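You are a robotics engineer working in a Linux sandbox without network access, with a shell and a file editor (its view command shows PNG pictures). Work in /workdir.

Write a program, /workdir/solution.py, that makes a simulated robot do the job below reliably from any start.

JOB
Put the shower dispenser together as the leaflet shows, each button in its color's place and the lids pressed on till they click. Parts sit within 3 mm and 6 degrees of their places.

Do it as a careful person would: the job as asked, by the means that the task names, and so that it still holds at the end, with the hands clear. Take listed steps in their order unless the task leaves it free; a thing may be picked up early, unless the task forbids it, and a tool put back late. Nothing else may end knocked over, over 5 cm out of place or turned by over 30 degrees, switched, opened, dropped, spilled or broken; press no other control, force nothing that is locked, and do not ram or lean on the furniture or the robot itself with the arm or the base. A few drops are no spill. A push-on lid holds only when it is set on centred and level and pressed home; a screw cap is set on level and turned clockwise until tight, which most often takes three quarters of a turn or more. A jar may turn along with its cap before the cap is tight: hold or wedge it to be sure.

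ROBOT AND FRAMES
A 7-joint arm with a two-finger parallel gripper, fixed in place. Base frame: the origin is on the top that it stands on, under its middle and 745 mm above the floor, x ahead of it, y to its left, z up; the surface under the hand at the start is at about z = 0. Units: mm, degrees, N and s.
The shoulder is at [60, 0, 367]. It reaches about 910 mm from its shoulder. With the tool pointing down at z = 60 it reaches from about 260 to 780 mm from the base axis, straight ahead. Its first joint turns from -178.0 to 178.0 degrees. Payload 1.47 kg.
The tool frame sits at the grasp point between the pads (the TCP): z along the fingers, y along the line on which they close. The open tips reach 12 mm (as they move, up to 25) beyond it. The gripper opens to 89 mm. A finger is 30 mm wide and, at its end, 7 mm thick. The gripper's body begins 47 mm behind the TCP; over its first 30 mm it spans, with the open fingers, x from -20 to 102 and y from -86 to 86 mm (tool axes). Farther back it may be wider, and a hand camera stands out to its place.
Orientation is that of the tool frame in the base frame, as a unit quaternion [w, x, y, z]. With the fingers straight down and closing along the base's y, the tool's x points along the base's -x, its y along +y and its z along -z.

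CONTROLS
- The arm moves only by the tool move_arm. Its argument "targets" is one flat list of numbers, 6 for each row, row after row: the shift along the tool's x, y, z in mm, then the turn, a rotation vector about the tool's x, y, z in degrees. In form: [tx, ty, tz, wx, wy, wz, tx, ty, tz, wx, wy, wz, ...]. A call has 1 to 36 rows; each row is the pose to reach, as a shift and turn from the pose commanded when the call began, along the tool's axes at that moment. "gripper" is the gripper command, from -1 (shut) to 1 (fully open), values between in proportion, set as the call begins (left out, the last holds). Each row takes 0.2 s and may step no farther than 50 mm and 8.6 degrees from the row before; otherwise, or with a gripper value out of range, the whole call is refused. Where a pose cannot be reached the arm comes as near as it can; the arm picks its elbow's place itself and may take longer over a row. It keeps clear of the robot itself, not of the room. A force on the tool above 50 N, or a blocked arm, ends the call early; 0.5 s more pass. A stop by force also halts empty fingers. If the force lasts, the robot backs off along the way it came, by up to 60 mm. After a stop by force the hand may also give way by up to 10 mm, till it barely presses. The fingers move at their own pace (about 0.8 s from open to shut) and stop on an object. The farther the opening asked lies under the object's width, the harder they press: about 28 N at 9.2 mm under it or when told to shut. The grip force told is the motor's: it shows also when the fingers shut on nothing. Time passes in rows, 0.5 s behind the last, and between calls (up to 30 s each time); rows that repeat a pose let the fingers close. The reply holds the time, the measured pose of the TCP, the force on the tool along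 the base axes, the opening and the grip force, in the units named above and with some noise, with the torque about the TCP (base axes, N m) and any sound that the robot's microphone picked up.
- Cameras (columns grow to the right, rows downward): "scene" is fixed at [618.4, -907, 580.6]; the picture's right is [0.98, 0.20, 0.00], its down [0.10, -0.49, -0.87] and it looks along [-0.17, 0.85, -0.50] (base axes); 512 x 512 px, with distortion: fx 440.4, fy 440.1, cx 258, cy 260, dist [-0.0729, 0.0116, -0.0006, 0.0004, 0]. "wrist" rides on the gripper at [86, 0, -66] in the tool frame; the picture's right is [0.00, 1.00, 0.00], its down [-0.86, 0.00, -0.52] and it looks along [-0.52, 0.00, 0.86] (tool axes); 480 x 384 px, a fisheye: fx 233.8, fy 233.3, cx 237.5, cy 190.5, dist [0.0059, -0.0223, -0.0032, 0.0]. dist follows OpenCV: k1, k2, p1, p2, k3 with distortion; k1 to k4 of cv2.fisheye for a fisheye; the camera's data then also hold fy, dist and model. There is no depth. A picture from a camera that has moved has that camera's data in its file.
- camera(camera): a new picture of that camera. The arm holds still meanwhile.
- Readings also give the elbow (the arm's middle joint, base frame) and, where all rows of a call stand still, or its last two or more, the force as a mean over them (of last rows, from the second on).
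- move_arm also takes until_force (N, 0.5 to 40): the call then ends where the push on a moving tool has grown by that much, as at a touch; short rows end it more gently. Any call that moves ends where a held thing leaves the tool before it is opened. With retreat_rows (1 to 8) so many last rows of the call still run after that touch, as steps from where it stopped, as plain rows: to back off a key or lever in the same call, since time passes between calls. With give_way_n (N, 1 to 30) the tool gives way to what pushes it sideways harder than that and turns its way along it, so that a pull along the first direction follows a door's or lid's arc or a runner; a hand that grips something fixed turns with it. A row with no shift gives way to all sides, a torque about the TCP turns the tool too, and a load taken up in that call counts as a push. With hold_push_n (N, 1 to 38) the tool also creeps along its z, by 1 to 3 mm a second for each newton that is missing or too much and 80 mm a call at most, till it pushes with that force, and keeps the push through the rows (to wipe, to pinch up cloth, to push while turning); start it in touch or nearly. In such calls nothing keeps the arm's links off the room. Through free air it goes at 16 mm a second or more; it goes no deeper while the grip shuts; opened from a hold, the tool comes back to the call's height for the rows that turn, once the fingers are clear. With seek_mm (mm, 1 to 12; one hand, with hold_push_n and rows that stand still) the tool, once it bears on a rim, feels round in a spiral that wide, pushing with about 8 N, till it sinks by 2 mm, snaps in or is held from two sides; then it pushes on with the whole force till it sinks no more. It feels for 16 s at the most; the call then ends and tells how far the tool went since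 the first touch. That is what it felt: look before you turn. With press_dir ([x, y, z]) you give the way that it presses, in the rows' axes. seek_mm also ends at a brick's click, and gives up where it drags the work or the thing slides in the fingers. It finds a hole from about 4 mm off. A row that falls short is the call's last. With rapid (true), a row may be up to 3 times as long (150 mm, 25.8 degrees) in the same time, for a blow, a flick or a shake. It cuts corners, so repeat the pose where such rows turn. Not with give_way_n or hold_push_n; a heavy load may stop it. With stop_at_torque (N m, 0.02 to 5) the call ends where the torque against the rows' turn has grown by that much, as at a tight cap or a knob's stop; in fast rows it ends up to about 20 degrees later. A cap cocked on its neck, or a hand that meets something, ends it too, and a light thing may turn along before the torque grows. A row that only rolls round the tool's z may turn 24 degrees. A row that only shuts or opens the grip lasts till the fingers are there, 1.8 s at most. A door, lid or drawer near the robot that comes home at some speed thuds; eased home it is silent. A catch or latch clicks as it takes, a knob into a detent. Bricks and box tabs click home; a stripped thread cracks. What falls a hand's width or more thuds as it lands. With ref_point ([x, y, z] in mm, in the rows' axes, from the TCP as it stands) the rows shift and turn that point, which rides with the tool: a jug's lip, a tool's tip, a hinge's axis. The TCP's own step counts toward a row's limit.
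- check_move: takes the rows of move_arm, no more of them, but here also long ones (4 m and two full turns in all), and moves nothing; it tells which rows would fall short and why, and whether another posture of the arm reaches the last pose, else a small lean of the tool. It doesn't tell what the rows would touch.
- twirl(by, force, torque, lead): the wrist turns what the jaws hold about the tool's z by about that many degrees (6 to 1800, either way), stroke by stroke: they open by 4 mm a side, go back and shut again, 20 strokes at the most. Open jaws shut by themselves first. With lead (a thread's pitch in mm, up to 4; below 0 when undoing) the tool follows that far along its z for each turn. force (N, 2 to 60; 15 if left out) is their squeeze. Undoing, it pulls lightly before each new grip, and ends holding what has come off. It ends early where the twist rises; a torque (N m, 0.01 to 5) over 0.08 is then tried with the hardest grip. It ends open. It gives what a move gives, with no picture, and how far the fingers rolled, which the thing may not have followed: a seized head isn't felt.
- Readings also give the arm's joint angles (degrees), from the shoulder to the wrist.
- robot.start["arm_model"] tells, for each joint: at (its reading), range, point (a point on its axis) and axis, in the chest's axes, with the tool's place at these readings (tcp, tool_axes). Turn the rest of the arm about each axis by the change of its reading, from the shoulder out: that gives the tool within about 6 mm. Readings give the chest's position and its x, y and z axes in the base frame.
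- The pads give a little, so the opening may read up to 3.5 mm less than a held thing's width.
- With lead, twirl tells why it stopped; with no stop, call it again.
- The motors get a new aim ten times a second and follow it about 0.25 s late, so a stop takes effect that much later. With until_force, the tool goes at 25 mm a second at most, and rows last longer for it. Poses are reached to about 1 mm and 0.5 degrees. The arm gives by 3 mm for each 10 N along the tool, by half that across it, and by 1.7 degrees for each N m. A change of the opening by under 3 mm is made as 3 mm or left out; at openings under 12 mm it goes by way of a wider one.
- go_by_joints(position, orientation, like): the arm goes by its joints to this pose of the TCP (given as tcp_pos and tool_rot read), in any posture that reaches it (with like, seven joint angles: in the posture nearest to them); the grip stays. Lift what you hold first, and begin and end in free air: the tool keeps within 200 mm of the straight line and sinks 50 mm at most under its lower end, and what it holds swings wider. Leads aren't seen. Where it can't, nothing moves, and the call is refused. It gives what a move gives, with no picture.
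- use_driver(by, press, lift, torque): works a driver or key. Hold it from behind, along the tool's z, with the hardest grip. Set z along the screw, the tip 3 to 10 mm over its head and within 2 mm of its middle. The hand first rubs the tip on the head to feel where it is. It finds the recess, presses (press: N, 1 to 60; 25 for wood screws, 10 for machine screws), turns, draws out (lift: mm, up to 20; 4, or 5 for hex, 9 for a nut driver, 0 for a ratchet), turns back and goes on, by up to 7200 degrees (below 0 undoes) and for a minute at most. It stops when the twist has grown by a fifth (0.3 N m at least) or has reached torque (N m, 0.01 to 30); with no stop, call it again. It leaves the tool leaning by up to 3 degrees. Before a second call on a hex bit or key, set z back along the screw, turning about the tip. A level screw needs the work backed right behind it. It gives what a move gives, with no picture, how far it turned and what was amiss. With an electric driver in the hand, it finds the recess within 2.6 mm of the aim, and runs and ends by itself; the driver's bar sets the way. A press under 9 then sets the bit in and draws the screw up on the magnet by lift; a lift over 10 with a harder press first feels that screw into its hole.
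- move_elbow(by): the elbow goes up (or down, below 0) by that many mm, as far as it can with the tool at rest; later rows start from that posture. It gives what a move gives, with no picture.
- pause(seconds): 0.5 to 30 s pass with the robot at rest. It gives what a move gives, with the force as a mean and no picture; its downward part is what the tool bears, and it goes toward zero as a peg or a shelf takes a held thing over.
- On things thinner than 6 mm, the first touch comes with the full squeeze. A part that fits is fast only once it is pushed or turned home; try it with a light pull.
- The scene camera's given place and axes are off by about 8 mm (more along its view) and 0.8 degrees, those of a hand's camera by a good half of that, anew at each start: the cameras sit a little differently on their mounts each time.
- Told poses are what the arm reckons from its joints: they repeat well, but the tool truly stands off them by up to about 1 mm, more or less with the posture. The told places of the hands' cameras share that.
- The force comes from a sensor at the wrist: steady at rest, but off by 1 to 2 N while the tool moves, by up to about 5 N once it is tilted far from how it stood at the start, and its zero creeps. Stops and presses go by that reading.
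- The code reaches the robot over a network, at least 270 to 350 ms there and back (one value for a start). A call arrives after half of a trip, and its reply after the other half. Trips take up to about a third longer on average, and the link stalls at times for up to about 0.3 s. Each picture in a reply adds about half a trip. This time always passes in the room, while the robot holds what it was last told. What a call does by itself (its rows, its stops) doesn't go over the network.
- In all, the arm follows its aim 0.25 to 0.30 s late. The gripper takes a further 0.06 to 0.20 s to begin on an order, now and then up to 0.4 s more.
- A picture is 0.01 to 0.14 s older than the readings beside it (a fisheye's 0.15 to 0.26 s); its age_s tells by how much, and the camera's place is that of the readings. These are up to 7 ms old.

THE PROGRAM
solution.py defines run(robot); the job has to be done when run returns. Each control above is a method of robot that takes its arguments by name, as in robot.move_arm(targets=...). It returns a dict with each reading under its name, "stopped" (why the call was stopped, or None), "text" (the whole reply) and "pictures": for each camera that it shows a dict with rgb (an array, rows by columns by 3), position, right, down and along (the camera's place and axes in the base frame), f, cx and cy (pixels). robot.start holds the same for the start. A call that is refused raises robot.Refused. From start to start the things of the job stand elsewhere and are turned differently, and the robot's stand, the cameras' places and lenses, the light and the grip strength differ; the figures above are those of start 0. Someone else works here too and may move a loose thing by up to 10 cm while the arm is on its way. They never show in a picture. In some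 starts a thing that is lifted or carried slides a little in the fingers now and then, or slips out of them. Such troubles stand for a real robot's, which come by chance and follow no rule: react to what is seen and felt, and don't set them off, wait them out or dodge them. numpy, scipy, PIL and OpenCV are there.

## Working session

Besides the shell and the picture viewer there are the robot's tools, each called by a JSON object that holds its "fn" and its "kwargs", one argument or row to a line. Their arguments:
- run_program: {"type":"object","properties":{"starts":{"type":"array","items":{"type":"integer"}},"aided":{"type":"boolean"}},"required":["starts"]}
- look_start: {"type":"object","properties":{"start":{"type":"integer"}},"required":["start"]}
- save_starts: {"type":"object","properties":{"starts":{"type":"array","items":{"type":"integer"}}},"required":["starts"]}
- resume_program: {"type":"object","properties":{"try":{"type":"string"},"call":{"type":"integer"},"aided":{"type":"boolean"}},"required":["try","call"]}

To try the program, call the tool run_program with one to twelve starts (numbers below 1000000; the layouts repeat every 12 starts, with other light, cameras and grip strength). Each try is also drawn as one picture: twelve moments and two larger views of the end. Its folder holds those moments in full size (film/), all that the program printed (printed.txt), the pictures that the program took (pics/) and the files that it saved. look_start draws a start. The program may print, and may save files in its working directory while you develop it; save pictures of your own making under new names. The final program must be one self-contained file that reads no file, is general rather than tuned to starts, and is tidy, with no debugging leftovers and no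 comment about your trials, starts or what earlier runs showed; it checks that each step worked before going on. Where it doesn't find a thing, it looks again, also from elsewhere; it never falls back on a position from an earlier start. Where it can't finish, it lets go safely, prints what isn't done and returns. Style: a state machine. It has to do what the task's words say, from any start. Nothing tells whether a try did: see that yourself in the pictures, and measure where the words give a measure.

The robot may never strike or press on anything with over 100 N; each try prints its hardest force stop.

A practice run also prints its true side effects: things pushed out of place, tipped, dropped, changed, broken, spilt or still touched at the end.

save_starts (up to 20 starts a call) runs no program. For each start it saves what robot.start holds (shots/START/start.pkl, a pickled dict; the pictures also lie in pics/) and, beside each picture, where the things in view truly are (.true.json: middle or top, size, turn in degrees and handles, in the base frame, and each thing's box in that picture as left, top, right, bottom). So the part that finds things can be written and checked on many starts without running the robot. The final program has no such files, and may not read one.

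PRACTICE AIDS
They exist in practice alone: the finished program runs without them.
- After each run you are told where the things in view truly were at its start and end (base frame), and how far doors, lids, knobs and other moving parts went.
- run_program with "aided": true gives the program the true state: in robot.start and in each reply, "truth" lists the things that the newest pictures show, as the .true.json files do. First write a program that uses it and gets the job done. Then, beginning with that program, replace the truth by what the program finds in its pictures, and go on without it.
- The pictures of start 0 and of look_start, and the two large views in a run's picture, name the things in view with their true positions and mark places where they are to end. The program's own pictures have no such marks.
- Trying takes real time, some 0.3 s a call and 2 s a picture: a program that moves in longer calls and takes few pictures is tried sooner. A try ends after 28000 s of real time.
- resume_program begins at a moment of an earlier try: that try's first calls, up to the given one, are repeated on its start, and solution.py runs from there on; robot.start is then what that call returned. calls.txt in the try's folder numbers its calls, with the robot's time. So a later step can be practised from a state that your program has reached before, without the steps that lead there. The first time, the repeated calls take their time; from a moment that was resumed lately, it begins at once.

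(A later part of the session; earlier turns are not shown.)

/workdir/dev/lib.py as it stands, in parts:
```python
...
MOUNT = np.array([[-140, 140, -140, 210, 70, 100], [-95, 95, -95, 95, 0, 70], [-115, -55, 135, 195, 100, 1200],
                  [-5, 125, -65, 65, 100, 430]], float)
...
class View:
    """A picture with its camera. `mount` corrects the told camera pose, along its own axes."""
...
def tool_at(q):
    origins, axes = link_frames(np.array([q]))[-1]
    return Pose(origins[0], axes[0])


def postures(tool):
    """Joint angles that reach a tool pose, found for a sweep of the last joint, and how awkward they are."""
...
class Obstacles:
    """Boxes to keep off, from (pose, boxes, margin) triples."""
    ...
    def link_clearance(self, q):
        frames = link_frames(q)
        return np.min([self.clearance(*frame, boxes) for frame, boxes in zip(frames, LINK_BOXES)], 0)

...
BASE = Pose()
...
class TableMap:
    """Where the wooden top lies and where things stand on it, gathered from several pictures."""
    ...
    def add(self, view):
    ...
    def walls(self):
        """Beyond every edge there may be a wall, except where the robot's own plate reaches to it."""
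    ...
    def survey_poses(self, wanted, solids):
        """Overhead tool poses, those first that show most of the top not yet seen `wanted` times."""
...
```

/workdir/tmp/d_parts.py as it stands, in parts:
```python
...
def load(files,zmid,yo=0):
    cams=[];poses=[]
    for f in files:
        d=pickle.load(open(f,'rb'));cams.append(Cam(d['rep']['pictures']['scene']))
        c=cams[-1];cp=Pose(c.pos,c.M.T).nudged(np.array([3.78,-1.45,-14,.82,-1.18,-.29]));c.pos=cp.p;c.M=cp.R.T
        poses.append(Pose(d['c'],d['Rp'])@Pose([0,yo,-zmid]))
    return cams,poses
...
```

```bash
cd /workdir; ls; ls src dev tmp; wc -l src/*.py; cat build.sh
```

```text
build.sh
dev
pics
runs
shots
solution.py
src
start0
tmp
dev:
base.py
cam.py
kin.py
lib.py
t1.py
t2.py
t3.py
t4.py
t5.py
t6.py
t7.py

src:
a_geom.py
b_shapes.py
c_view.py
d_plan.py
e_arm.py
f_table.py

tmp:
a.png
a_button.png
a_chamber.png
a_lid.png
a_mix.png
a_pump.png
d_parts.py
d_stand.py
dims.py
l.py
leaf0.png
leaf1.png
leaf2.png
leaf3.png
leaf4.png
leaf5.png
leaf6.png
m_scene0.png
m_scene1.png
m_wrist0.png
m_wrist1.png
mont.py
show.py
  112 src/a_geom.py
  108 src/b_shapes.py
  125 src/c_view.py
  181 src/d_plan.py
   76 src/e_arm.py
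   81 src/f_table.py
  683 total
#!/bin/bash
cd /workdir; cat src/[a-z]_*.py > dev/lib.py; cat dev/lib.py "$@" > solution.py
```

```bash
cd /workdir; cat src/a_geom.py src/b_shapes.py src/c_view.py
```

```text
import functools
import itertools

import cv2
import numpy as np
from scipy.spatial import cKDTree
from scipy.spatial.transform import Rotation

# ---------------------------------------------------------------- geometry

X, Y, Z = np.eye(3)


def rot(axis, degrees):
    """Rotation matrices about a coordinate axis (0, 1 or 2)."""
    angle = np.radians(np.asarray(degrees, float))
    i, j = (axis + 1) % 3, (axis + 2) % 3
    R = np.zeros(angle.shape + (3, 3))
    R[..., axis, axis] = 1
    R[..., i, i] = R[..., j, j] = np.cos(angle)
    R[..., j, i] = np.sin(angle)
    R[..., i, j] = -np.sin(angle)
    return R


def turn(vector):
    return Rotation.from_rotvec(vector, degrees=True).as_matrix()


def turn_vector(R):
    return Rotation.from_matrix(R).as_rotvec(degrees=True)


def wrap(degrees):
    return (np.asarray(degrees) + 180.0) % 360.0 - 180.0


def norm(v):
    return np.linalg.norm(v, axis=-1)


def unit(v):
    return v / (norm(v)[..., None] + 1e-12)


class Pose:
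    """A rigid placement: a position in mm and a rotation matrix."""

    def __init__(self, p=(0, 0, 0), R=np.eye(3)):
        self.p = np.array(p, float)
        self.R = np.array(R, float)

    @staticmethod
    def flat(x, y, yaw, z=0.0):
        return Pose((x, y, z), rot(2, yaw))

    def __matmul__(self, other):
        return Pose(self.p + self.R @ other.p, self.R @ other.R)

    def inv(self):
        return Pose(-self.R.T @ self.p, self.R.T)

    def to_world(self, points):
        return np.asarray(points, float) @ self.R.T + self.p

    def to_local(self, points):
        return (np.asarray(points, float) - self.p) @ self.R

    def shifted(self, shift):
        return Pose(self.p + shift, self.R)

    def nudged(self, twist):
        """The pose after a shift and a turn along its own axes."""
        return self @ Pose(twist[:3], turn(twist[3:]))

    def twist_to(self, other):
        step = self.inv() @ other
        return np.concatenate([step.p, turn_vector(step.R)])

    def gap(self, other):
        """Distance in mm and angle in degrees to another pose."""
        twist = self.twist_to(other)
        return norm(twist[:3]), norm(twist[3:])

    @property
    def yaw(self):
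        return np.degrees(np.arctan2(self.R[1, 0], self.R[0, 0]))


def box_distance(points, boxes):
    """Signed distance of points to the nearest of some boxes (rows of x0, x1, y0, y1, z0, z1)."""
    lo, hi = boxes[:, 0:6:2], boxes[:, 1:6:2]
    out = np.abs(points[..., None, :] - (lo + hi) / 2) - (hi - lo) / 2
    return (norm(np.maximum(out, 0)) + np.minimum(out.max(-1), 0)).min(-1)


def sight_blocked(points, eye, boxes, grow):
    """Whether the lines from points to an eye cross any of the boxes, grown by some mm."""
    way = (eye - points)[:, None, :]
    way = np.where(np.abs(way) < 1e-9, 1e-9, way)
    a = (boxes[:, 0:6:2] - grow - points[:, None, :]) / way
    b = (boxes[:, 1:6:2] + grow - points[:, None, :]) / way
    enter, leave = np.minimum(a, b).max(-1), np.maximum(a, b).min(-1)
    return ((enter < leave) & (leave > 0) & (enter < 1)).any(-1)


def box_corners(box):
    return np.array(list(itertools.product(box[0:2], box[2:4], box[4:6])), float)


def grid(*axes):
    return np.stack(np.meshgrid(*axes, indexing="ij"), -1).reshape(-1, len(axes))


# ---------------------------------------------------------------- the kit and the robot's mount


class Shape:
    """A thing made of boxes: rows of x0, x1, y0, y1, z0, z1, edge radius and tone.

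    `bulk` bounds it for collisions. Boxes listed in `glass` hide nothing, and those in
    `plain` give no edges. `grips` are the pairs of faces that the fingers can take, as a
    closing axis and the box between them."""

    def __init__(self, name, boxes, bulk, step=3.0, glass=(), plain=(), grips=(), rests=(), symmetry=1):
        self.name = name
        self.boxes = np.array(boxes, float)
        self.bulk = np.array(bulk, float)
        self.opaque = np.delete(self.boxes, list(glass), 0)
        self.grips = [(axis, np.array(box, float)) for axis, box in grips]
        self.rests = [turn(vector) for vector in [(0, 0, 0), *rests]]
        self.symmetry = symmetry
        self.corners = np.concatenate([box_corners(box) for box in self.boxes])
        self.middle = (self.corners.min(0) + self.corners.max(0)) / 2
        self.radius = norm(self.corners - self.middle).max()
        self._sample_edges(step, plain)

    def _sample_edges(self, step, plain):
        samples = []
        for index, box in enumerate(self.boxes):
            if index in plain:
                continue
            same_tone = self.boxes[(self.boxes[:, 7] == box[7]) & (np.arange(len(self.boxes)) != index)]
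            for axis, side1, side2 in itertools.product(range(3), (0, 1), (0, 1)):
                i, j = (axis + 1) % 3, (axis + 2) % 3
                low, high = box[2 * axis] + box[6] + 1, box[2 * axis + 1] - box[6] - 1
                count = int((high - low) // step) + 1
                n1, n2 = np.eye(3)[i] * (2 * side1 - 1), np.eye(3)[j] * (2 * side2 - 1)
                edge = (index * 3 + axis) * 4 + side1 * 2 + side2
                for along in (low + high) / 2 + (np.arange(count) - (count - 1) / 2) * step:
                    point = np.zeros(3)
                    point[[axis, i, j]] = along, box[2 * i + side1], box[2 * j + side2]
                    probes = point + 0.7 * np.array([n1 - n2, n2 - n1, n1 + n2])
                    if not len(same_tone) or (box_distance(probes, same_tone) > 0).all():
                        samples.append((point, np.eye(3)[axis], n1, n2, box[6], edge))
        self.point, self.tangent, self.n1, self.n2, self.rounding, self.edge = map(np.array, zip(*samples))

    def outline(self, eye):
        """Edge points as seen from an eye, and whether each faces it and is a contour."""
        to_eye = eye - self.point
        a, b = (to_eye * self.n1).sum(1), (to_eye * self.n2).sum(1)
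        contour = a * b < 0
        normal = unit(np.where(contour[:, None], self.n1 * np.abs(b)[:, None] + self.n2 * np.abs(a)[:, None],
                               self.n1 + self.n2))
        return self.point + self.rounding[:, None] * (normal - self.n1 - self.n2), (a > 0) | (b > 0), contour

    def resting(self, rest, x, y, yaw):
        """The pose in which it lies on the table in one of its rests, its middle over x, y."""
        R = rot(2, yaw) @ self.rests[rest]
        middle = R @ self.middle
        return Pose((x - middle[0], y - middle[1], -(self.corners @ R[2]).min()), R)


WHITE, GREY, DARK, CLEAR, TINT, TINT_BACK = range(6)
BAYS = (-78.0, 0.0, 78.0)
SEAT_Y, SEAT_Z = 11.8, 50.0
SIDES = [(90, 0, 0), (-90, 0, 0), (0, 90, 0), (0, -90, 0)]
OVER = [(180, 0, 0)]

STAND = Shape(
    "stand",
    [[-120, 120, -65, 65, 0, 12, 1.5, GREY], [-114, 114, -12, 51, 12, 50, 1, WHITE],
     [-114, 114, 50, 61, 12, 122, 1.5, WHITE]]
    + [[x - 8.5, x + 8.5, 39.5, 43, 86, 120, 0, WHITE] for x in BAYS]
    + [[x - 22.7, x + 22.7, -11, 34.6, 50, 56, 0, DARK] for x in BAYS],
    bulk=[[-120, 120, -65, 65, 0, 12], [-114, 114, -12, 51, 0, 50], [-114, 114, 50, 61, 0, 122]]
    + [[x - 8.5, x + 8.5, 39.5, 51, 86, 120] for x in BAYS]
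    + [[x - 22.7, x + 22.7, -11, 34.6, 50, 56] for x in BAYS],
    step=4.0, plain=(6, 7, 8))
PUMP = Shape(
    "pump",
    [[-20, 20, -20, 20, 0, 34, 0, GREY], [-12, 12, -38, -19, 9, 29.3, 2, GREY],
     [-8, 8, -48, -44.5, 9, 28.5, 0, DARK], [-3, 3, -45, -37, 9, 28, 0, DARK], [-5, 5, -5, 5, 33, 42, 0, WHITE]],
    bulk=[[-20, 20, -20, 20, 0, 34], [-12, 12, -38, -20, 1, 29], [-8, 8, -48, -38, 9, 29], [-6, 6, -6, 6, 34, 42]],
    step=2.0, plain=(3, 4), rests=SIDES[:1] + SIDES[2:] + OVER,
    grips=[(0, [-20, 20, -20, 20, 0, 34]), (1, [-8, 8, -48, 20, 9, 28])])
CHAMBER = Shape(
    "chamber",
    [[-26, 26, -26, 26, 0, 9.3, 0, WHITE], [-26, 26, -26, 26, 9.3, 90, 0, CLEAR],
     [-13.4, -4, 25, 35.4, 0, 35, 0, WHITE], [4, 13.4, 25, 35.4, 0, 35, 0, WHITE]],
    bulk=[[-26, 26, -26, 26, 0, 90], [-13.4, 13.4, 26, 35.4, 0, 35]],
    glass=(1,), rests=SIDES + OVER,
    grips=[(0, [-26, 26, -26, 26, 0, 90]), (1, [-26, 26, -26, 26, 38, 90])])
LID = Shape(
    "lid",
    [[-26.5, 26.5, -26.5, 26.5, 6.8, 21, 3, WHITE], [-22.7, 22.7, -22.7, 22.7, 0, 7, 0, GREY]],
    bulk=[[-26.5, 26.5, -26.5, 26.5, 6.8, 21], [-22.7, 22.7, -22.7, 22.7, 0, 7]],
    step=2.5, rests=SIDES[:1] + OVER, symmetry=4,
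    grips=[(0, [-26.5, 26.5, -24, 24, 9, 19]), (1, [-24, 24, -26.5, 26.5, 9, 19])])
BUTTON = Shape(
    "button",
    [[-22, 22, -8, -1.8, 0, 30, 1, TINT], [-22, -3.4, -2, 8, 0, 30, 0, TINT], [3.4, 22, -2, 8, 0, 30, 0, TINT],
     [-4, 4, -2, 8, 22.4, 30, 0, TINT]],
    bulk=[[-22, 22, -8, 8, 0, 30]],
    step=2.0, rests=SIDES + OVER,
    grips=[(0, [-22, 22, -8, 8, 0, 30]), (1, [-22, 22, -8, 8, 0, 30])])

# The plate, pedestal, pole and foot of the robot, in the base frame.
MOUNT = np.array([[-140, 140, -140, 210, 70, 100], [-95, 95, -95, 95, 0, 70], [-115, -55, 135, 195, 100, 1200],
                  [-5, 125, -65, 65, 100, 430]], float)


# ---------------------------------------------------------------- pictures

# The wrist camera in the tool frame; its axes are right, down and along.
WRIST_CAMERA = Pose((86.4, 0.0, -67.0), rot(1, -31.1) @ rot(2, 90))


def finger_reach(opening):
    """How far the fingertips stand beyond the TCP."""
    return np.sqrt(55.0 ** 2 - (opening / 2 - 9) ** 2) - 30


def finger_boxes(opening):
    half, tip = opening / 2, finger_reach(opening)
    right = np.array([[-15.7, 15.7, half, half + 7.2, tip - 46, tip],
                      [-9, 9, half, half + 14, tip - 50, tip - 10],
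                      [-16, 16, half - 3, half + 19, tip - 62, tip - 39],
                      [-9, 9, half, half + 32, -90, tip - 50],
                      [-9, 9, half, min(half + 48, 86), -90, tip - 58]])
    left = right[:, [0, 1, 3, 2, 4, 5]] * [1, 1, -1, -1, 1, 1]
    return np.concatenate([right, left])


PALM = np.array([[-20, 32, -51, 51, -100, -47], [-37, 38, -51, 51, -152, -90]], float)
FITTINGS = np.array([[70, 108, -17, 17, -100, -56], [35, 80, -7, 7, -128, -80], [-56, -20, -18, 18, -122, -82]], float)


class View:
    """A picture with its camera. `mount` corrects the told camera pose, along its own axes."""

    def __init__(self, picture, opening=None, mount=np.zeros(6)):
        self.rgb = np.asarray(picture["rgb"])
        self.size = np.array(self.rgb.shape[1::-1])
        axes = np.array([picture["right"], picture["down"], picture["along"]], float).T
        self.told = Pose(picture["position"], Rotation.from_matrix(axes).as_matrix())
        self.focal = np.array([picture["f"], picture.get("fy", picture["f"])])
        self.centre = np.array([picture["cx"], picture["cy"]])
        self.dist = np.array(picture.get("dist", np.zeros(5)), float)
        self.fisheye = picture.get("model") == "fisheye"
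        self.opening = opening
        self.tool = self.told @ WRIST_CAMERA.inv()
        self.smooth = cv2.GaussianBlur(self.rgb.astype(np.float32), (0, 0), 0.6)
        self.set_mount(mount)

    def set_mount(self, mount):
        self.camera = self.told.nudged(mount)
        self.eye = self.camera.p

    def project(self, points, camera=None):
        local = (camera or self.camera).to_local(points)
        k, across, depth = self.dist, local[..., :2], local[..., 2]
        if self.fisheye:
            r = norm(across) + 1e-9
            t = np.arctan2(r, depth)
            bent = np.where(t < 1.3, t * np.polyval([k[3], k[2], k[1], k[0], 1], t * t), 9.0)
            return across * (bent / r)[..., None] * self.focal + self.centre
        flat = across / np.maximum(depth, 1e-3)[..., None]
        x, y = flat[..., 0], flat[..., 1]
        r2 = np.minimum(x * x + y * y, 2.0)
        skew = np.stack([2 * k[2] * x * y + k[3] * (r2 + 2 * x * x), k[2] * (r2 + 2 * y * y) + 2 * k[3] * x * y], -1)
        bent = flat * np.polyval([k[4], k[1], k[0], 1], r2)[..., None] + np.clip(skew, -0.1, 0.1)
        return np.clip(bent * self.focal + self.centre, -1e4, 1e4)

    def in_frame(self, pixels, border=3):
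        inside = ((pixels > border) & (pixels < self.size - 1 - border)).all(-1)
        return inside & (norm(pixels - self.centre) < 0.51 * self.size[0] - border) if self.fisheye else inside

    def behind_hand(self, points, grow):
        if self.opening is None:
            return np.zeros(len(points), bool)
        hand = np.concatenate([finger_boxes(self.opening), PALM + [0, 4, -4, 4, 0, 4]])
        return sight_blocked(self.tool.to_local(points), self.tool.to_local(self.eye), hand, grow)

    def sees(self, points, solids=(), grow=3.0):
        """Which points show in the picture, hidden neither by the hand nor by (pose, boxes) pairs."""
        seen = self.in_frame(self.project(points))
        seen[seen] = ~self.behind_hand(points[seen], grow)
        for pose, boxes in solids:
            seen[seen] = ~sight_blocked(pose.to_local(points[seen]), pose.to_local(self.eye), boxes, grow)
        return seen

    def sample(self, image, points):
        return sample(image, self.project(points))

    def chroma(self):
        """Per pixel: warmth (red over blue), lean (magenta over green) and brightness, as logarithms."""
        r, g, b = np.log(cv2.GaussianBlur(self.smooth, (0, 0), 0.6) + 8).transpose(2, 0, 1)
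        return np.stack([r - b, r + b - 2 * g, (r + g + b) / 3], -1)

    def bare(self):
        """The chroma that the bare wooden top would have at each pixel."""
        chroma = self.chroma
        warmth, lean = chroma[..., 0], chroma[..., 1]
        brown = (warmth > 0.3) & (warmth < 1.3) & (lean > -0.15) & (lean < 0.35)
        if brown.mean() < 0.01:
            return np.broadcast_to(np.float32([0.7, 0.05, 4.4]), chroma.shape)
        typical = np.median(chroma[brown & (warmth >= np.percentile(warmth[brown], 30))], 0)
        expected = np.broadcast_to(typical, chroma.shape)
        for _ in range(3):
            ratio = warmth / expected[..., 0]
            wood = (ratio > 0.72) & (ratio < 1.4) & (np.abs(lean - expected[..., 1]) < 0.15)
            wood = cv2.erode(wood.astype(np.float32), np.ones((5, 5)))
            weight = cv2.blur(cv2.blur(wood, (35, 35)), (35, 35))[..., None]
            total = cv2.blur(cv2.blur(chroma * wood[..., None], (35, 35)), (35, 35))
            expected = (total + 0.02 * typical) / (weight + 0.02)
        return expected

    def foreign(self):
        """Per pixel, from 0 where it shows bare wood to 1 where it shows something else."""
        ratio = self.chroma[..., 0] / self.bare[..., 0]
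        lean = np.abs(self.chroma[..., 1] - self.bare[..., 1])
        signs = [(0.85 - ratio) / 0.3, (ratio - 1.3) / 0.3, (lean - 0.12) / 0.15]
        return np.clip(np.max(signs, 0), 0, 1).astype(np.float32)


def sample(image, pixels, how=cv2.INTER_LINEAR):
    """Values of an image at an array of pixel positions."""
    flat = pixels.reshape(-1, 2).astype(np.float32)
    padded = np.concatenate([flat, np.zeros((512 - len(flat) % 512, 2), np.float32)]).reshape(-1, 512, 2)
    values = cv2.remap(image, padded, None, how, borderMode=cv2.BORDER_REPLICATE)
    return values.reshape((-1,) + image.shape[2:])[:len(flat)].reshape(pixels.shape[:-1] + image.shape[2:])
```

```bash
cd /workdir; cat src/d_plan.py src/e_arm.py src/f_table.py dev/t7.py tmp/l.py
```

```text
# ---------------------------------------------------------------- kinematics and clearance

SHOULDER = np.array([60.0, 0.0, 367.0])
UPPER_ARM = np.array([52.5, 0.0, 293.0])
FOREARM = np.array([77.5, 0.0, -342.5])
WRIST_TO_TCP = np.array([76.0, 0.0, -246.8])
JOINT_LOW = np.array([-175.0, -116, -175, -3, -175, -95, -175])
JOINT_HIGH = np.array([175.0, 118, 175, 181, 175, 178, 175])
FLIP = np.diag([1.0, -1.0, -1.0])
LINK_BOXES = [np.array([[-45, 95, -75, 75, 60, 345]], float), np.array([[-45, 120, -55, 55, -385, 50]], float),
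              np.array([[-45, 118, -50, 50, -100, 60]], float)]


def tool_axes(heading, lean=0.0):
    """Fingers down, the camera looking towards `heading`; `lean` tips the fingers that way too."""
    return rot(2, heading) @ rot(1, -lean) @ np.diag([-1.0, 1.0, -1.0])


def link_frames(q):
    """Origins and axes of the upper arm, forearm, wrist and tool for rows of joint angles."""
    upper = rot(2, q[:, 0]) @ rot(1, q[:, 1]) @ rot(2, q[:, 2])
    fore = upper @ rot(1, q[:, 3] - 180)
    hand = fore @ rot(2, -q[:, 4]) @ rot(1, q[:, 5])
    elbow = SHOULDER + upper @ UPPER_ARM
    wrist = elbow + fore @ FOREARM
    return [(np.tile(SHOULDER, (len(q), 1)), upper), (elbow, fore), (wrist, hand),
            (wrist + hand @ WRIST_TO_TCP, hand @ rot(2, -q[:, 6]) @ FLIP)]


def tool_at(q):
    origins, axes = link_frames(np.array([q]))[-1]
    return Pose(origins[0], axes[0])


def postures(tool):
    """Joint angles that reach a tool pose, found for a sweep of the last joint, and how awkward they are."""
    q7 = np.arange(-168.0, 169.0, 3.0)
    hand = tool.R @ FLIP @ rot(2, q7)
    span = tool.p - hand @ WRIST_TO_TCP - SHOULDER
    a, b = norm(UPPER_ARM), norm(FOREARM)
    cosine = (a * a + b * b - norm(span) ** 2) / (2 * a * b)
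    q7, hand, span, cosine = (v[np.abs(cosine) < 1] for v in (q7, hand, span, cosine))
    bend = np.degrees(np.arccos(cosine) - np.arcsin(UPPER_ARM[0] / a) - np.arcsin(FOREARM[0] / b))
    fore = rot(1, -bend)
    line = unit(UPPER_ARM + fore @ FOREARM)
    side = np.cross(Y, line)
    span, pitch_axis = unit(span), hand[:, :, 1]
    along = (pitch_axis * span).sum(1)
    across = pitch_axis - along[:, None] * span
    k = -(fore[:, :, 2] * line).sum(1) * along / ((fore[:, :, 2] * side).sum(1) * norm(across) + 1e-9)
    up = unit(Z - span * span[:, 2:])
    found, swivels = [], []
    for sign in (1, -1):
        out = k[:, None] * unit(across) + sign * np.sqrt(np.maximum(1 - k * k, 0))[:, None] * np.cross(span, unit(across))
        upper = np.stack([out, np.cross(span, out), span], -1) @ np.stack([side, np.cross(line, side), line], -2)
        wrist = np.swapaxes(upper @ fore, 1, 2) @ hand
        q1, q2, q3, q5, q6 = np.degrees([
            np.arctan2(upper[:, 1, 2], upper[:, 0, 2]), np.arccos(np.clip(upper[:, 2, 2], -1, 1)),
            np.arctan2(upper[:, 2, 1], -upper[:, 2, 0]), np.arctan2(wrist[:, 0, 1], wrist[:, 1, 1]),
            np.arctan2(-wrist[:, 2, 0], wrist[:, 2, 2])])
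        swivel = np.degrees(np.arccos(np.clip(-(out * up).sum(1), -1, 1)))
        for shoulder in ([q1, q2, q3], [wrap(q1 + 180), -q2, wrap(q3 + 180)]):
            found.append(np.stack([*shoulder, 180 - bend, q5, q6, q7], 1)[np.abs(k) <= 1])
            swivels.append(swivel[np.abs(k) <= 1])
    q, swivel = np.concatenate(found), np.concatenate(swivels)
    room = np.minimum(q - JOINT_LOW, JOINT_HIGH - q)
    cost = ((swivel / 35) ** 2 + (np.maximum(22 - room, 0) ** 2).sum(1) / 150 + (q[:, 2] / 110) ** 2
            + (q[:, 4] / 110) ** 2 + (np.maximum(45 - q[:, 3], 0) / 15) ** 2)
    usable = (room > 4).all(1) & (swivel < 75) & (q[:, 3] > 27)
    order = np.argsort(cost[usable])
    return q[usable][order], cost[usable][order]


def placed_boxes(origins, axes, boxes):
    """Centres, axes and half sizes of boxes that ride on each of several frames."""
    centres = origins[:, None] + np.einsum("nij,kj->nki", axes, (boxes[:, 0:6:2] + boxes[:, 1:6:2]) / 2)
    halves = np.tile((boxes[:, 1:6:2] - boxes[:, 0:6:2]) / 2, (len(origins), 1))
    return centres.reshape(-1, 3), np.repeat(axes, len(boxes), 0), halves


class Obstacles:
    """Boxes to keep off, from (pose, boxes, margin) triples."""

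    FAR = 60.0

    def __init__(self, solids):
        self.solids = list(solids)
        parts = [placed_boxes(pose.p[None], pose.R[None], boxes) for pose, boxes, _ in self.solids]
        self.centres, self.axes, self.halves = (np.concatenate(column) for column in zip(*parts))
        self.margins = np.concatenate([np.full(len(boxes), margin) for _, boxes, margin in self.solids])

    def clearance(self, origins, axes, boxes):
        """For each frame, the least gap (by separating axes) between its boxes and the obstacles."""
        centres, frames, halves = placed_boxes(origins, axes, boxes)
        offset = np.einsum("abi,bij->abj", centres[:, None] - self.centres, self.axes)
        rough = norm(np.maximum(np.abs(offset) - self.halves, 0)) - norm(halves)[:, None] - self.margins
        a, b = np.nonzero(rough < self.FAR)
        t, mine, theirs = offset[a, b], halves[a], self.halves[b]
        R = np.swapaxes(self.axes[b], 1, 2) @ frames[a]
        own = np.swapaxes(R, 1, 2)
        crosses = np.cross(np.eye(3)[None, :, None], own[:, None]).reshape(-1, 9, 3)
        tests = unit(np.concatenate([np.broadcast_to(np.eye(3), own.shape), own, crosses], 1))
        gaps = np.abs(tests @ t[..., None]) - np.abs(tests) @ theirs[..., None] - np.abs(tests @ R) @ mine[..., None]
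        gaps = np.where(norm(tests) > 0.5, gaps[..., 0], -np.inf).max(1) - self.margins[b]
        least = np.full(len(origins), self.FAR)
        np.minimum.at(least, a // len(boxes), gaps)
        return least

    def hand_clearance(self, origins, axes, opening, load=None):
        """The same for the hand at some tool frames; `load` is a held shape and its pose in the tool."""
        least = self.clearance(origins, axes, np.concatenate([finger_boxes(opening), PALM, FITTINGS]))
        if load:
            shape, held = load
            least = np.minimum(least, self.clearance(origins + axes @ held.p, axes @ held.R, shape.bulk))
        return least

    def tool_clearance(self, tools, opening, load=None):
        return self.hand_clearance(np.array([t.p for t in tools]), np.array([t.R for t in tools]), opening, load).min()

    def link_clearance(self, q):
        frames = link_frames(q)
        return np.min([self.clearance(*frame, boxes) for frame, boxes in zip(frames, LINK_BOXES)], 0)

    def posture(self, tool, near=None):
        """The easiest posture for a tool pose whose links stay clear, and its cost, or None."""
        q, cost = postures(tool)
        if near is not None and len(q):
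            apart = posture_gap(q, near)
            order = np.argsort(cost + (apart / 25) ** 2)
            order = order[apart[order] < 50]
            q, cost = q[order], cost[order]
        for first in range(0, min(len(q), 48), 12):
            clear = self.link_clearance(q[first:first + 12]) > 0
            if clear.any():
                return q[first + clear.argmax()], cost[first + clear.argmax()]
        return None

    def path_is_free(self, path, opening, load, margin):
        for start, end in zip(path, path[1:]):
            q = np.linspace(start, end, int(joint_travel(start, end) / 25) + 2)
            if self.hand_clearance(*link_frames(q)[-1], opening, load).min() < margin:
                return False
            if self.link_clearance(q[1:-1]).min(initial=0) < 0:
                return False
        return True

    def joint_path(self, start, goal, opening, load):
        """A free path through joint space, by way of raised or drawn-in postures if need be."""
        ends = link_frames(np.array([start, goal]))[-1]
        margin = min(15.0, self.hand_clearance(*ends, opening, load).min() - 4)
        leave, arrive = self._detours(start), self._detours(goal)
        paths = [[start, *first, *last[::-1], goal] for first in leave for last in arrive]
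        paths.sort(key=lambda path: sum(joint_travel(a, b) + 60 for a, b in zip(path, path[1:])))
        return next((path for path in paths if self.path_is_free(path, opening, load, margin)), None)

    def _detours(self, q):
        tool = tool_at(q)
        out = unit((tool.p - SHOULDER) * [1, 1, 0])
        raised = [self.posture(tool.shifted(shift), q) for shift in (90 * Z, 180 * Z, 120 * Z + 80 * out, 120 * Z - 80 * out)]
        raised = [[found[0]] for found in raised if found]
        bearing = np.clip(np.degrees(np.arctan2(out[1], out[0])), -170, 170)
        drawn_in = [np.array([bearing, tilt, 0, bend, 0, 180 - bend - tilt, q[6]]) for tilt, bend in ((-25, 125), (-8, 105))]
        return [[]] + raised + [lead + [via] for via in drawn_in for lead in [[]] + raised[:2]]


def posture_gap(q, other):
    """The largest joint difference; joints 1 and 3 count as one while they line up."""
    step = q - other
    apart = np.abs(step)
    apart[:, 0] = np.abs(step[:, 0] + step[:, 2] * np.cos(np.radians(other[1])))
    apart[:, 2] *= max(abs(np.sin(np.radians(other[1]))), 0.3)
    return apart.max(1)


def joint_travel(start, end):
    """A rough bound in mm on how far the hand moves between two postures."""
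    step = np.abs(end - start)
    step[0] = abs(end[0] + end[2] - start[0] - start[2])
    return float(norm(step * [10, 10, 4, 9, 4, 5, 2]))


# ---------------------------------------------------------------- the arm


class Setback(Exception):
    """A step did not work out."""


class Dropped(Setback):
    """The held part has left the fingers."""


class Arm:
    """Moves the robot in the base frame and keeps its latest readings."""

    WIDE = 88.9

    def __init__(self, robot):
        self.robot = robot
        self.mount = np.zeros(6)
        self.load = None
        self.sounds = ""
        self.take_readings(robot.start)

    def take_readings(self, reply):
        w, x, y, z = reply["tool_rot"]
        self.pose = Pose(reply["tcp_pos"], Rotation.from_quat([x, y, z, w]).as_matrix())
        self.joints = np.array(reply["joint angles"], float)
        self.opening = float(reply["width"])
        self.force = np.array(reply["ft_force"], float)
        self.reply = reply
        return reply["stopped"]

    def rows(self, target, step):
        twist = self.pose.twist_to(target)
        count = int(np.clip(np.ceil(norm(twist[:3]) / step), 1, 30))
        count = int(max(count, np.ceil(norm(twist[:3]) / 48), np.ceil(norm(twist[3:]) / 8)))
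        return [twist * (k + 1) / count for k in range(count)]

    def move(self, target, step=30.0, settle=1, opening=None, **options):
        """A straight move; returns why it was stopped, or None."""
        rows = self.rows(target, step)
        if opening is not None:
            options["gripper"] = float(np.clip(2 * opening / self.WIDE - 1, -1, 1))
        return self.take_readings(self.robot.move_arm(targets=np.ravel(rows + rows[-1:] * settle).tolist(), **options))

    def set_opening(self, opening):
        return self.move(self.pose, settle=3, opening=opening)

    def follow(self, path):
        """Goes along a joint path in legs short enough to stay near their straight lines."""
        for start, end in zip(path, path[1:]):
            for q in np.linspace(start, end, self.legs(start, end) + 1)[1:]:
                tool = tool_at(q)
                x, y, z, w = Rotation.from_matrix(tool.R).as_quat().tolist()
                try:
                    reply = self.robot.go_by_joints(position=tool.p.tolist(), orientation=[w, x, y, z], like=q.tolist())
                except self.robot.Refused as refusal:
                    return f"refused: {refusal}"
                if self.take_readings(reply):
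                    return reply["stopped"]
        return None

    @staticmethod
    def legs(start, end):
        for count in range(1, 6):
            tcp = link_frames(np.linspace(start, end, 2 * count + 1))[-1][0]
            bulge = tcp[1::2] - (tcp[:-1:2] + tcp[2::2]) / 2
            if norm(bulge).max() < 110 and bulge[:, 2].min() > -30:
                break
        return count

    def look(self, camera="wrist"):
        picture = self.robot.camera(camera=camera)["pictures"][camera]
        return View(picture, self.opening, self.mount) if camera == "wrist" else View(picture)


# ---------------------------------------------------------------- the table top

BASE = Pose()
SURVEY_HEIGHT = 470.0


class TableMap:
    """Where the wooden top lies and where things stand on it, gathered from several pictures."""

    CELL, HALF = 5.0, 1100.0

    def __init__(self):
        axis = np.arange(-self.HALF, self.HALF + 1, self.CELL)
        self.shape = (len(axis), len(axis))
        self.points = grid(axis, axis, [2.0])
        self.wood = np.zeros(len(self.points), bool)
        self.covered = np.ones(len(self.points), np.float32)
        self.looks = np.zeros(len(self.points))
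        self.frame, self.half = BASE, np.zeros(2)

    def add(self, view):
        close = norm(self.points[:, :2] - view.eye[:2]) < (2.2 if view.fisheye else 5.0) * view.eye[2]
        cells = np.flatnonzero(close)
        cells = cells[view.sees(self.points[cells], [(BASE, MOUNT)])]
        foreign = view.sample(view.foreign, self.points[cells])
        self.wood[cells] |= foreign < 0.3
        if view.fisheye:
            self.covered[cells] = np.minimum(self.covered[cells], foreign)
            self.looks[cells] += norm(self.points[cells, :2] - view.eye[:2]) < view.eye[2]
        self._outline()

    def _outline(self):
        wood = cv2.morphologyEx(self.wood.reshape(self.shape).astype(np.uint8), cv2.MORPH_OPEN, np.ones((7, 7)))
        _, labels = cv2.connectedComponents(cv2.dilate(wood, np.ones((9, 9))))
        labels = labels.ravel() * wood.ravel()
        near = labels[(norm(self.points) < 700) & (labels > 0)]
        if not len(near):
            return
        top = self.points[labels == np.bincount(near).argmax(), :2]
        _, _, angle = cv2.minAreaRect(top.astype(np.float32))
        local = top @ rot(2, angle)[:2, :2]
        low, high = np.percentile(local, [0.3, 99.7], axis=0)
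        self.frame = Pose.flat(0, 0, angle) @ Pose((*(low + high) / 2, 0))
        self.half = (high - low) / 2

    def inset(self, points):
        """How far points lie inside the table's edges."""
        return (self.half - np.abs(self.frame.to_local(points)[..., :2])).min(-1)

    def walls(self):
        """Beyond every edge there may be a wall, except where the robot's own plate reaches to it."""
        plate = self.frame.to_local(box_corners(MOUNT[0]))
        walls = []
        for axis, sign in itertools.product((0, 1), (-1, 1)):
            edge = self.half[axis] + (250 if (sign * plate[:, axis]).max() > self.half[axis] - 30 else 15)
            box = np.array([-3000.0, 3000, -3000, 3000, -100, 2000])
            box[2 * axis:2 * axis + 2] = sorted([sign * edge, sign * 3000])
            walls.append(box)
        return np.array(walls)

    def survey_poses(self, wanted, solids):
        """Overhead tool poses, those first that show most of the top not yet seen `wanted` times."""
        cells = np.flatnonzero((self.inset(self.points) > 20) & (norm(self.points - SHOULDER * X) < 920)
                               & (self.looks < wanted) & (box_distance(self.points + 80 * Z, MOUNT) > 0))[::23]
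        points, need = self.points[cells], wanted - self.looks[cells]
        choices = []
        for bearing, radius in itertools.product(range(-165, 166, 15), (330, 450, 600, 720)):
            R = tool_axes(bearing + 180, -31.0 if radius > 400 else -18.0)
            eye = SHOULDER * X + rot(2, bearing) @ X * radius + SURVEY_HEIGHT * Z
            if self.inset(eye) < 110:
                continue
            tool = Pose(eye - R @ WRIST_CAMERA.p, R)
            sight = (tool @ WRIST_CAMERA).to_local(points)
            slope = sight[:, :2] / np.maximum(sight[:, 2:], 1)
            seen = (norm(points[:, :2] - eye[:2]) < 0.95 * eye[2]) & (slope[:, 1] > -0.95) & (slope[:, 1] < 0.45)
            for pose, boxes in [(BASE, MOUNT), *solids]:
                seen &= ~sight_blocked(pose.to_local(points), pose.to_local(eye), boxes, 3.0)
            choices.append((need[seen].sum(), tool))
        return [tool for gain, tool in sorted(choices, key=lambda choice: -choice[0]) if gain >= 12]

import pickle, time
def run(robot):
    raw = []
    cam = robot.camera
    arm = Arm(robot); table = TableMap()
    table.add(View(robot.start['pictures']['scene'])); table.add(View(robot.start['pictures']['wrist'], arm.opening))
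    raw += [robot.start['pictures']['scene'], robot.start['pictures']['wrist']]
    arm.move(Pose([*arm.pose.p[:2], 380], arm.pose.R))
    used = []
    for k in range(9):
        obs = Obstacles([(BASE, MOUNT, 5), (table.frame, table.walls(), 0), (BASE, np.array([[-2000, 2000, -2000, 2000, -100, 290.]]), 0)])
        for tool in table.survey_poses(2, []):
            if any(norm(tool.p - p) < 130 for p in used): continue
            f = obs.posture(tool)
            path = f and obs.joint_path(arm.joints, f[0], 89, None)
            if path: break
        else: break
        used.append(tool.p)
        why = arm.follow(path); arm.move(tool)
        if why: print(k, why, tool.p.round(), len(path), f[0].round(), arm.joints)
        pic = robot.camera(camera='wrist')['pictures']['wrist']; raw.append(pic)
        table.add(View(pic, arm.opening))
    print(len(used), table.frame.p.round(), round(table.frame.yaw), table.half.round(), arm.reply['time_s'])
    pickle.dump(raw, open('survey.pkl', 'wb'))
import sys; sys.path.insert(0,'dev')
from lib import *
import pickle,json,time
np.set_printoptions(precision=1,suppress=True,linewidth=150)
for s in range(32):
    d=pickle.load(open(f'shots/{s}/start.pkl','rb'))
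    t0=time.time();t=TableMap();t.add(View(d['pictures']['scene']));t.add(View(d['pictures']['wrist'],89))
    P=t.survey_poses(2,[])
    obs = Obstacles([(BASE, MOUNT, 5), (t.frame, t.walls(), 0), (BASE, np.array([[-2000, 2000, -2000, 2000, -100, 290.]]), 0)])
    q0=obs.posture(Pose([*d['tcp_pos'][:2],380],tool_axes(0)),np.array(d['joint angles']))
    f=obs.posture(P[0]); path=f and q0 and obs.joint_path(q0[0],f[0],89,None)
    if s<14 or not path: print(s,t.frame.p,round(t.frame.yaw),t.half,len(P),P[0].p,f and f[0],path and len(path),round(time.time()-t0,2))
```

```bash
cd /workdir; export OMP_NUM_THREADS=1; ./build.sh; cat > tmp/m.py <<'E'
import sys; sys.path.insert(0,'dev')
from lib import *
import pickle,json,time
np.set_printoptions(precision=1,suppress=True,linewidth=150)
for s in range(3):
    d=pickle.load(open(f'shots/{s}/start.pkl','rb'))
    q=np.array(d['joint angles']); print(q, tool_at(q).p, d['tcp_pos'])
    t=TableMap();t.add(View(d['pictures']['scene']));t.add(View(d['pictures']['wrist'],89))
    P=t.survey_poses(2,[])
    Q,c=postures(P[0]); print(P[0].p,len(Q),Q[:2],c[:2])
    for name,sol in [('mount',(BASE,MOUNT[:3],5)),('foot',(BASE,MOUNT[3:],5)),('walls',(t.frame,t.walls(),0)),('floor',(BASE, np.array([[-2000, 2000, -2000, 2000, -100, 290.]]), 0))]:
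        print(name,Obstacles([sol]).link_clearance(Q[:4]))
E
python tmp/m.py
```

```text
[-93.6 -50.9  72.9 130.9  49.8  76.1 134.4] [460.6 -44.4 283.1] [460.9, -44.3, 283.4]
[ 456.5 -106.2  368.1] 141 [[-15.  -33.6   0.  152.9   0.   29.8   0. ]
 [-11.4 -33.7  -3.7 152.8  -4.1  29.9   3. ]] [0. 0.]
mount [  5.1  15.1  -6.8 -18.6]
foot [-41.5 -39.9 -43.1 -44.6]
walls [60. 60. 60. 60.]
floor [60. 60. 60. 60.]
[  51.8  -40.6  -42.2  136.8  -26.6   77.1 -156.4] [391.5  -9.5 358.9] [391.4, -9.9, 359.1]
[415.5 205.2 368.1] 138 [[ 30.  -33.6   0.  152.9  -0.   29.8   0. ]
 [ 26.4 -33.7   3.7 152.8   4.1  29.9  -3. ]] [0. 0.]
mount [60. 60. 60. 60.]
foot [-43.  -43.1 -44.1 -43. ]
walls [60. 60. 60. 60.]
floor [60. 60. 60. 60.]
[-49.  -26.7   4.9 143.3   2.5  63.3 134.3] [ 301.2 -229.1  321. ] [301.0, -228.7, 320.8]
[ 166.2 -396.5  368.1] 134 [[-75.  -33.6   0.  152.9  -0.   29.8   0. ]
 [-78.6 -33.7   3.7 152.8   4.1  29.9  -3. ]] [0. 0.]
mount [-19.4  -8.4 -31.1   2.6]
foot [-41.5 -39.9 -43.1 -38.1]
walls [60. 60. 60. 60.]
floor [60. 60. 60. 60.]
```

View /workdir/start0/pics/000_scene.png

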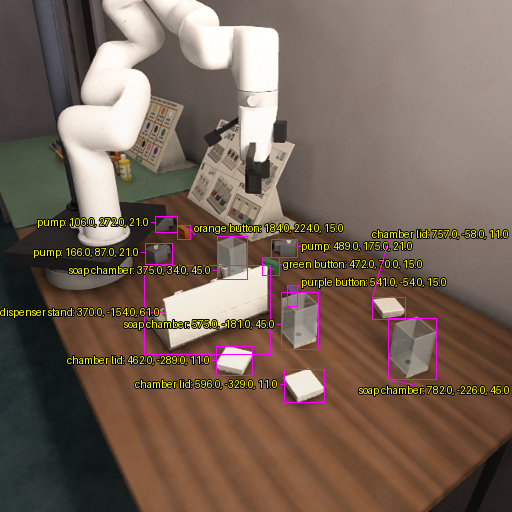

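```bash
cd /workdir; export OMP_NUM_THREADS=1; sed -i 's/\[\[-45, 95, -75, 75, 60, 345\]\]/[[-35, 90, -55, 55, 130, 335]]/' src/d_plan.py; sed -i 's/\[-5, 125, -65, 65, 100, 430\]/[-5, 125, -65, 65, 100, 400]/' src/b_shapes.py; ./build.sh dev/t7.py; python tmp/l.py
```

```text
0 [398.7 -51.2   0. ] 45 [397.7 604.6] 24 [ 456.5 -106.2  368.1] [-15.  -33.6   0.  152.9   0.   29.8   0. ] 3 0.45
1 [380. 265.   0.] 0 [650. 400.] 26 [415.5 205.2 368.1] [ 30.  -33.6   0.  152.9  -0.   29.8   0. ] 2 0.41
2 [ 162.5 -330.     0. ] 90 [640.  397.5] 24 [ 166.2 -396.5  368.1] [-75.  -33.6   0.  152.9  -0.   29.8   0. ] 4 0.44
3 [392.   -8.9   0. ] 44 [399.5 637.7] 28 [ 456.5 -106.2  368.1] [-15.  -33.6   0.  152.9   0.   29.8   0. ] 3 0.36
4 [ 532.2 -142.1    0. ] 44 [398.9 463.8] 21 [ 456.5 -106.2  368.1] [-15.  -33.6   0.  152.9   0.   29.8   0. ] 2 0.32
5 [262.5 267.5   0. ] 0 [617.5 387.5] 29 [129.5 259.4 379.6] [ 75.  -60.6   0.  157.8  -0.   64.8   0. ] 2 0.38
6 [ 262.5 -275.     0. ] 90 [630.  392.5] 26 [ 292.6 -134.3  379.6] [-18.7 -61.2  -8.  157.6  -9.8  65.7   9. ] 4 0.53
7 [277.9 430.6   0. ] 1 [394.9 651.8] 22 [249.9 189.9 379.6] [ 37.5 -60.9   5.3 157.7   6.6  65.2  -6. ] 3 0.42
8 [ 260. -235.    0.] 90 [625. 390.] 26 [319.4 -69.5 379.6] [-15.  -60.6   0.  157.8   0.   64.8   0. ] 3 0.36
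9 [367.5 275.    0. ] 0 [652.5 400. ] 28 [415.5 205.2 368.1] [ 30.  -33.6   0.  152.9  -0.   29.8   0. ] 2 0.4
10 [297.8 259.1   0. ] 1 [614.  396.8] 28 [415.5 205.2 368.1] [ 30.  -33.6   0.  152.9  -0.   29.8   0. ] 2 0.36
11 [109.2 481.7   0. ] 45 [557.9 401.3] 20 [ 60.  410.4 368.1] [ 90.  -33.6   0.  152.9   0.   29.8   0. ] 2 0.42
12 [428.8 -68.7   0. ] 45 [392.4 560.4] 23 [ 456.5 -106.2  368.1] [-15.  -33.6   0.  152.9   0.   29.8   0. ] 3 0.4
13 [401.1 244.    0. ] 1 [619.7 390.4] 26 [415.5 205.2 368.1] [ 30.  -33.6   0.  152.9  -0.   29.8   0. ] 2 0.42
```

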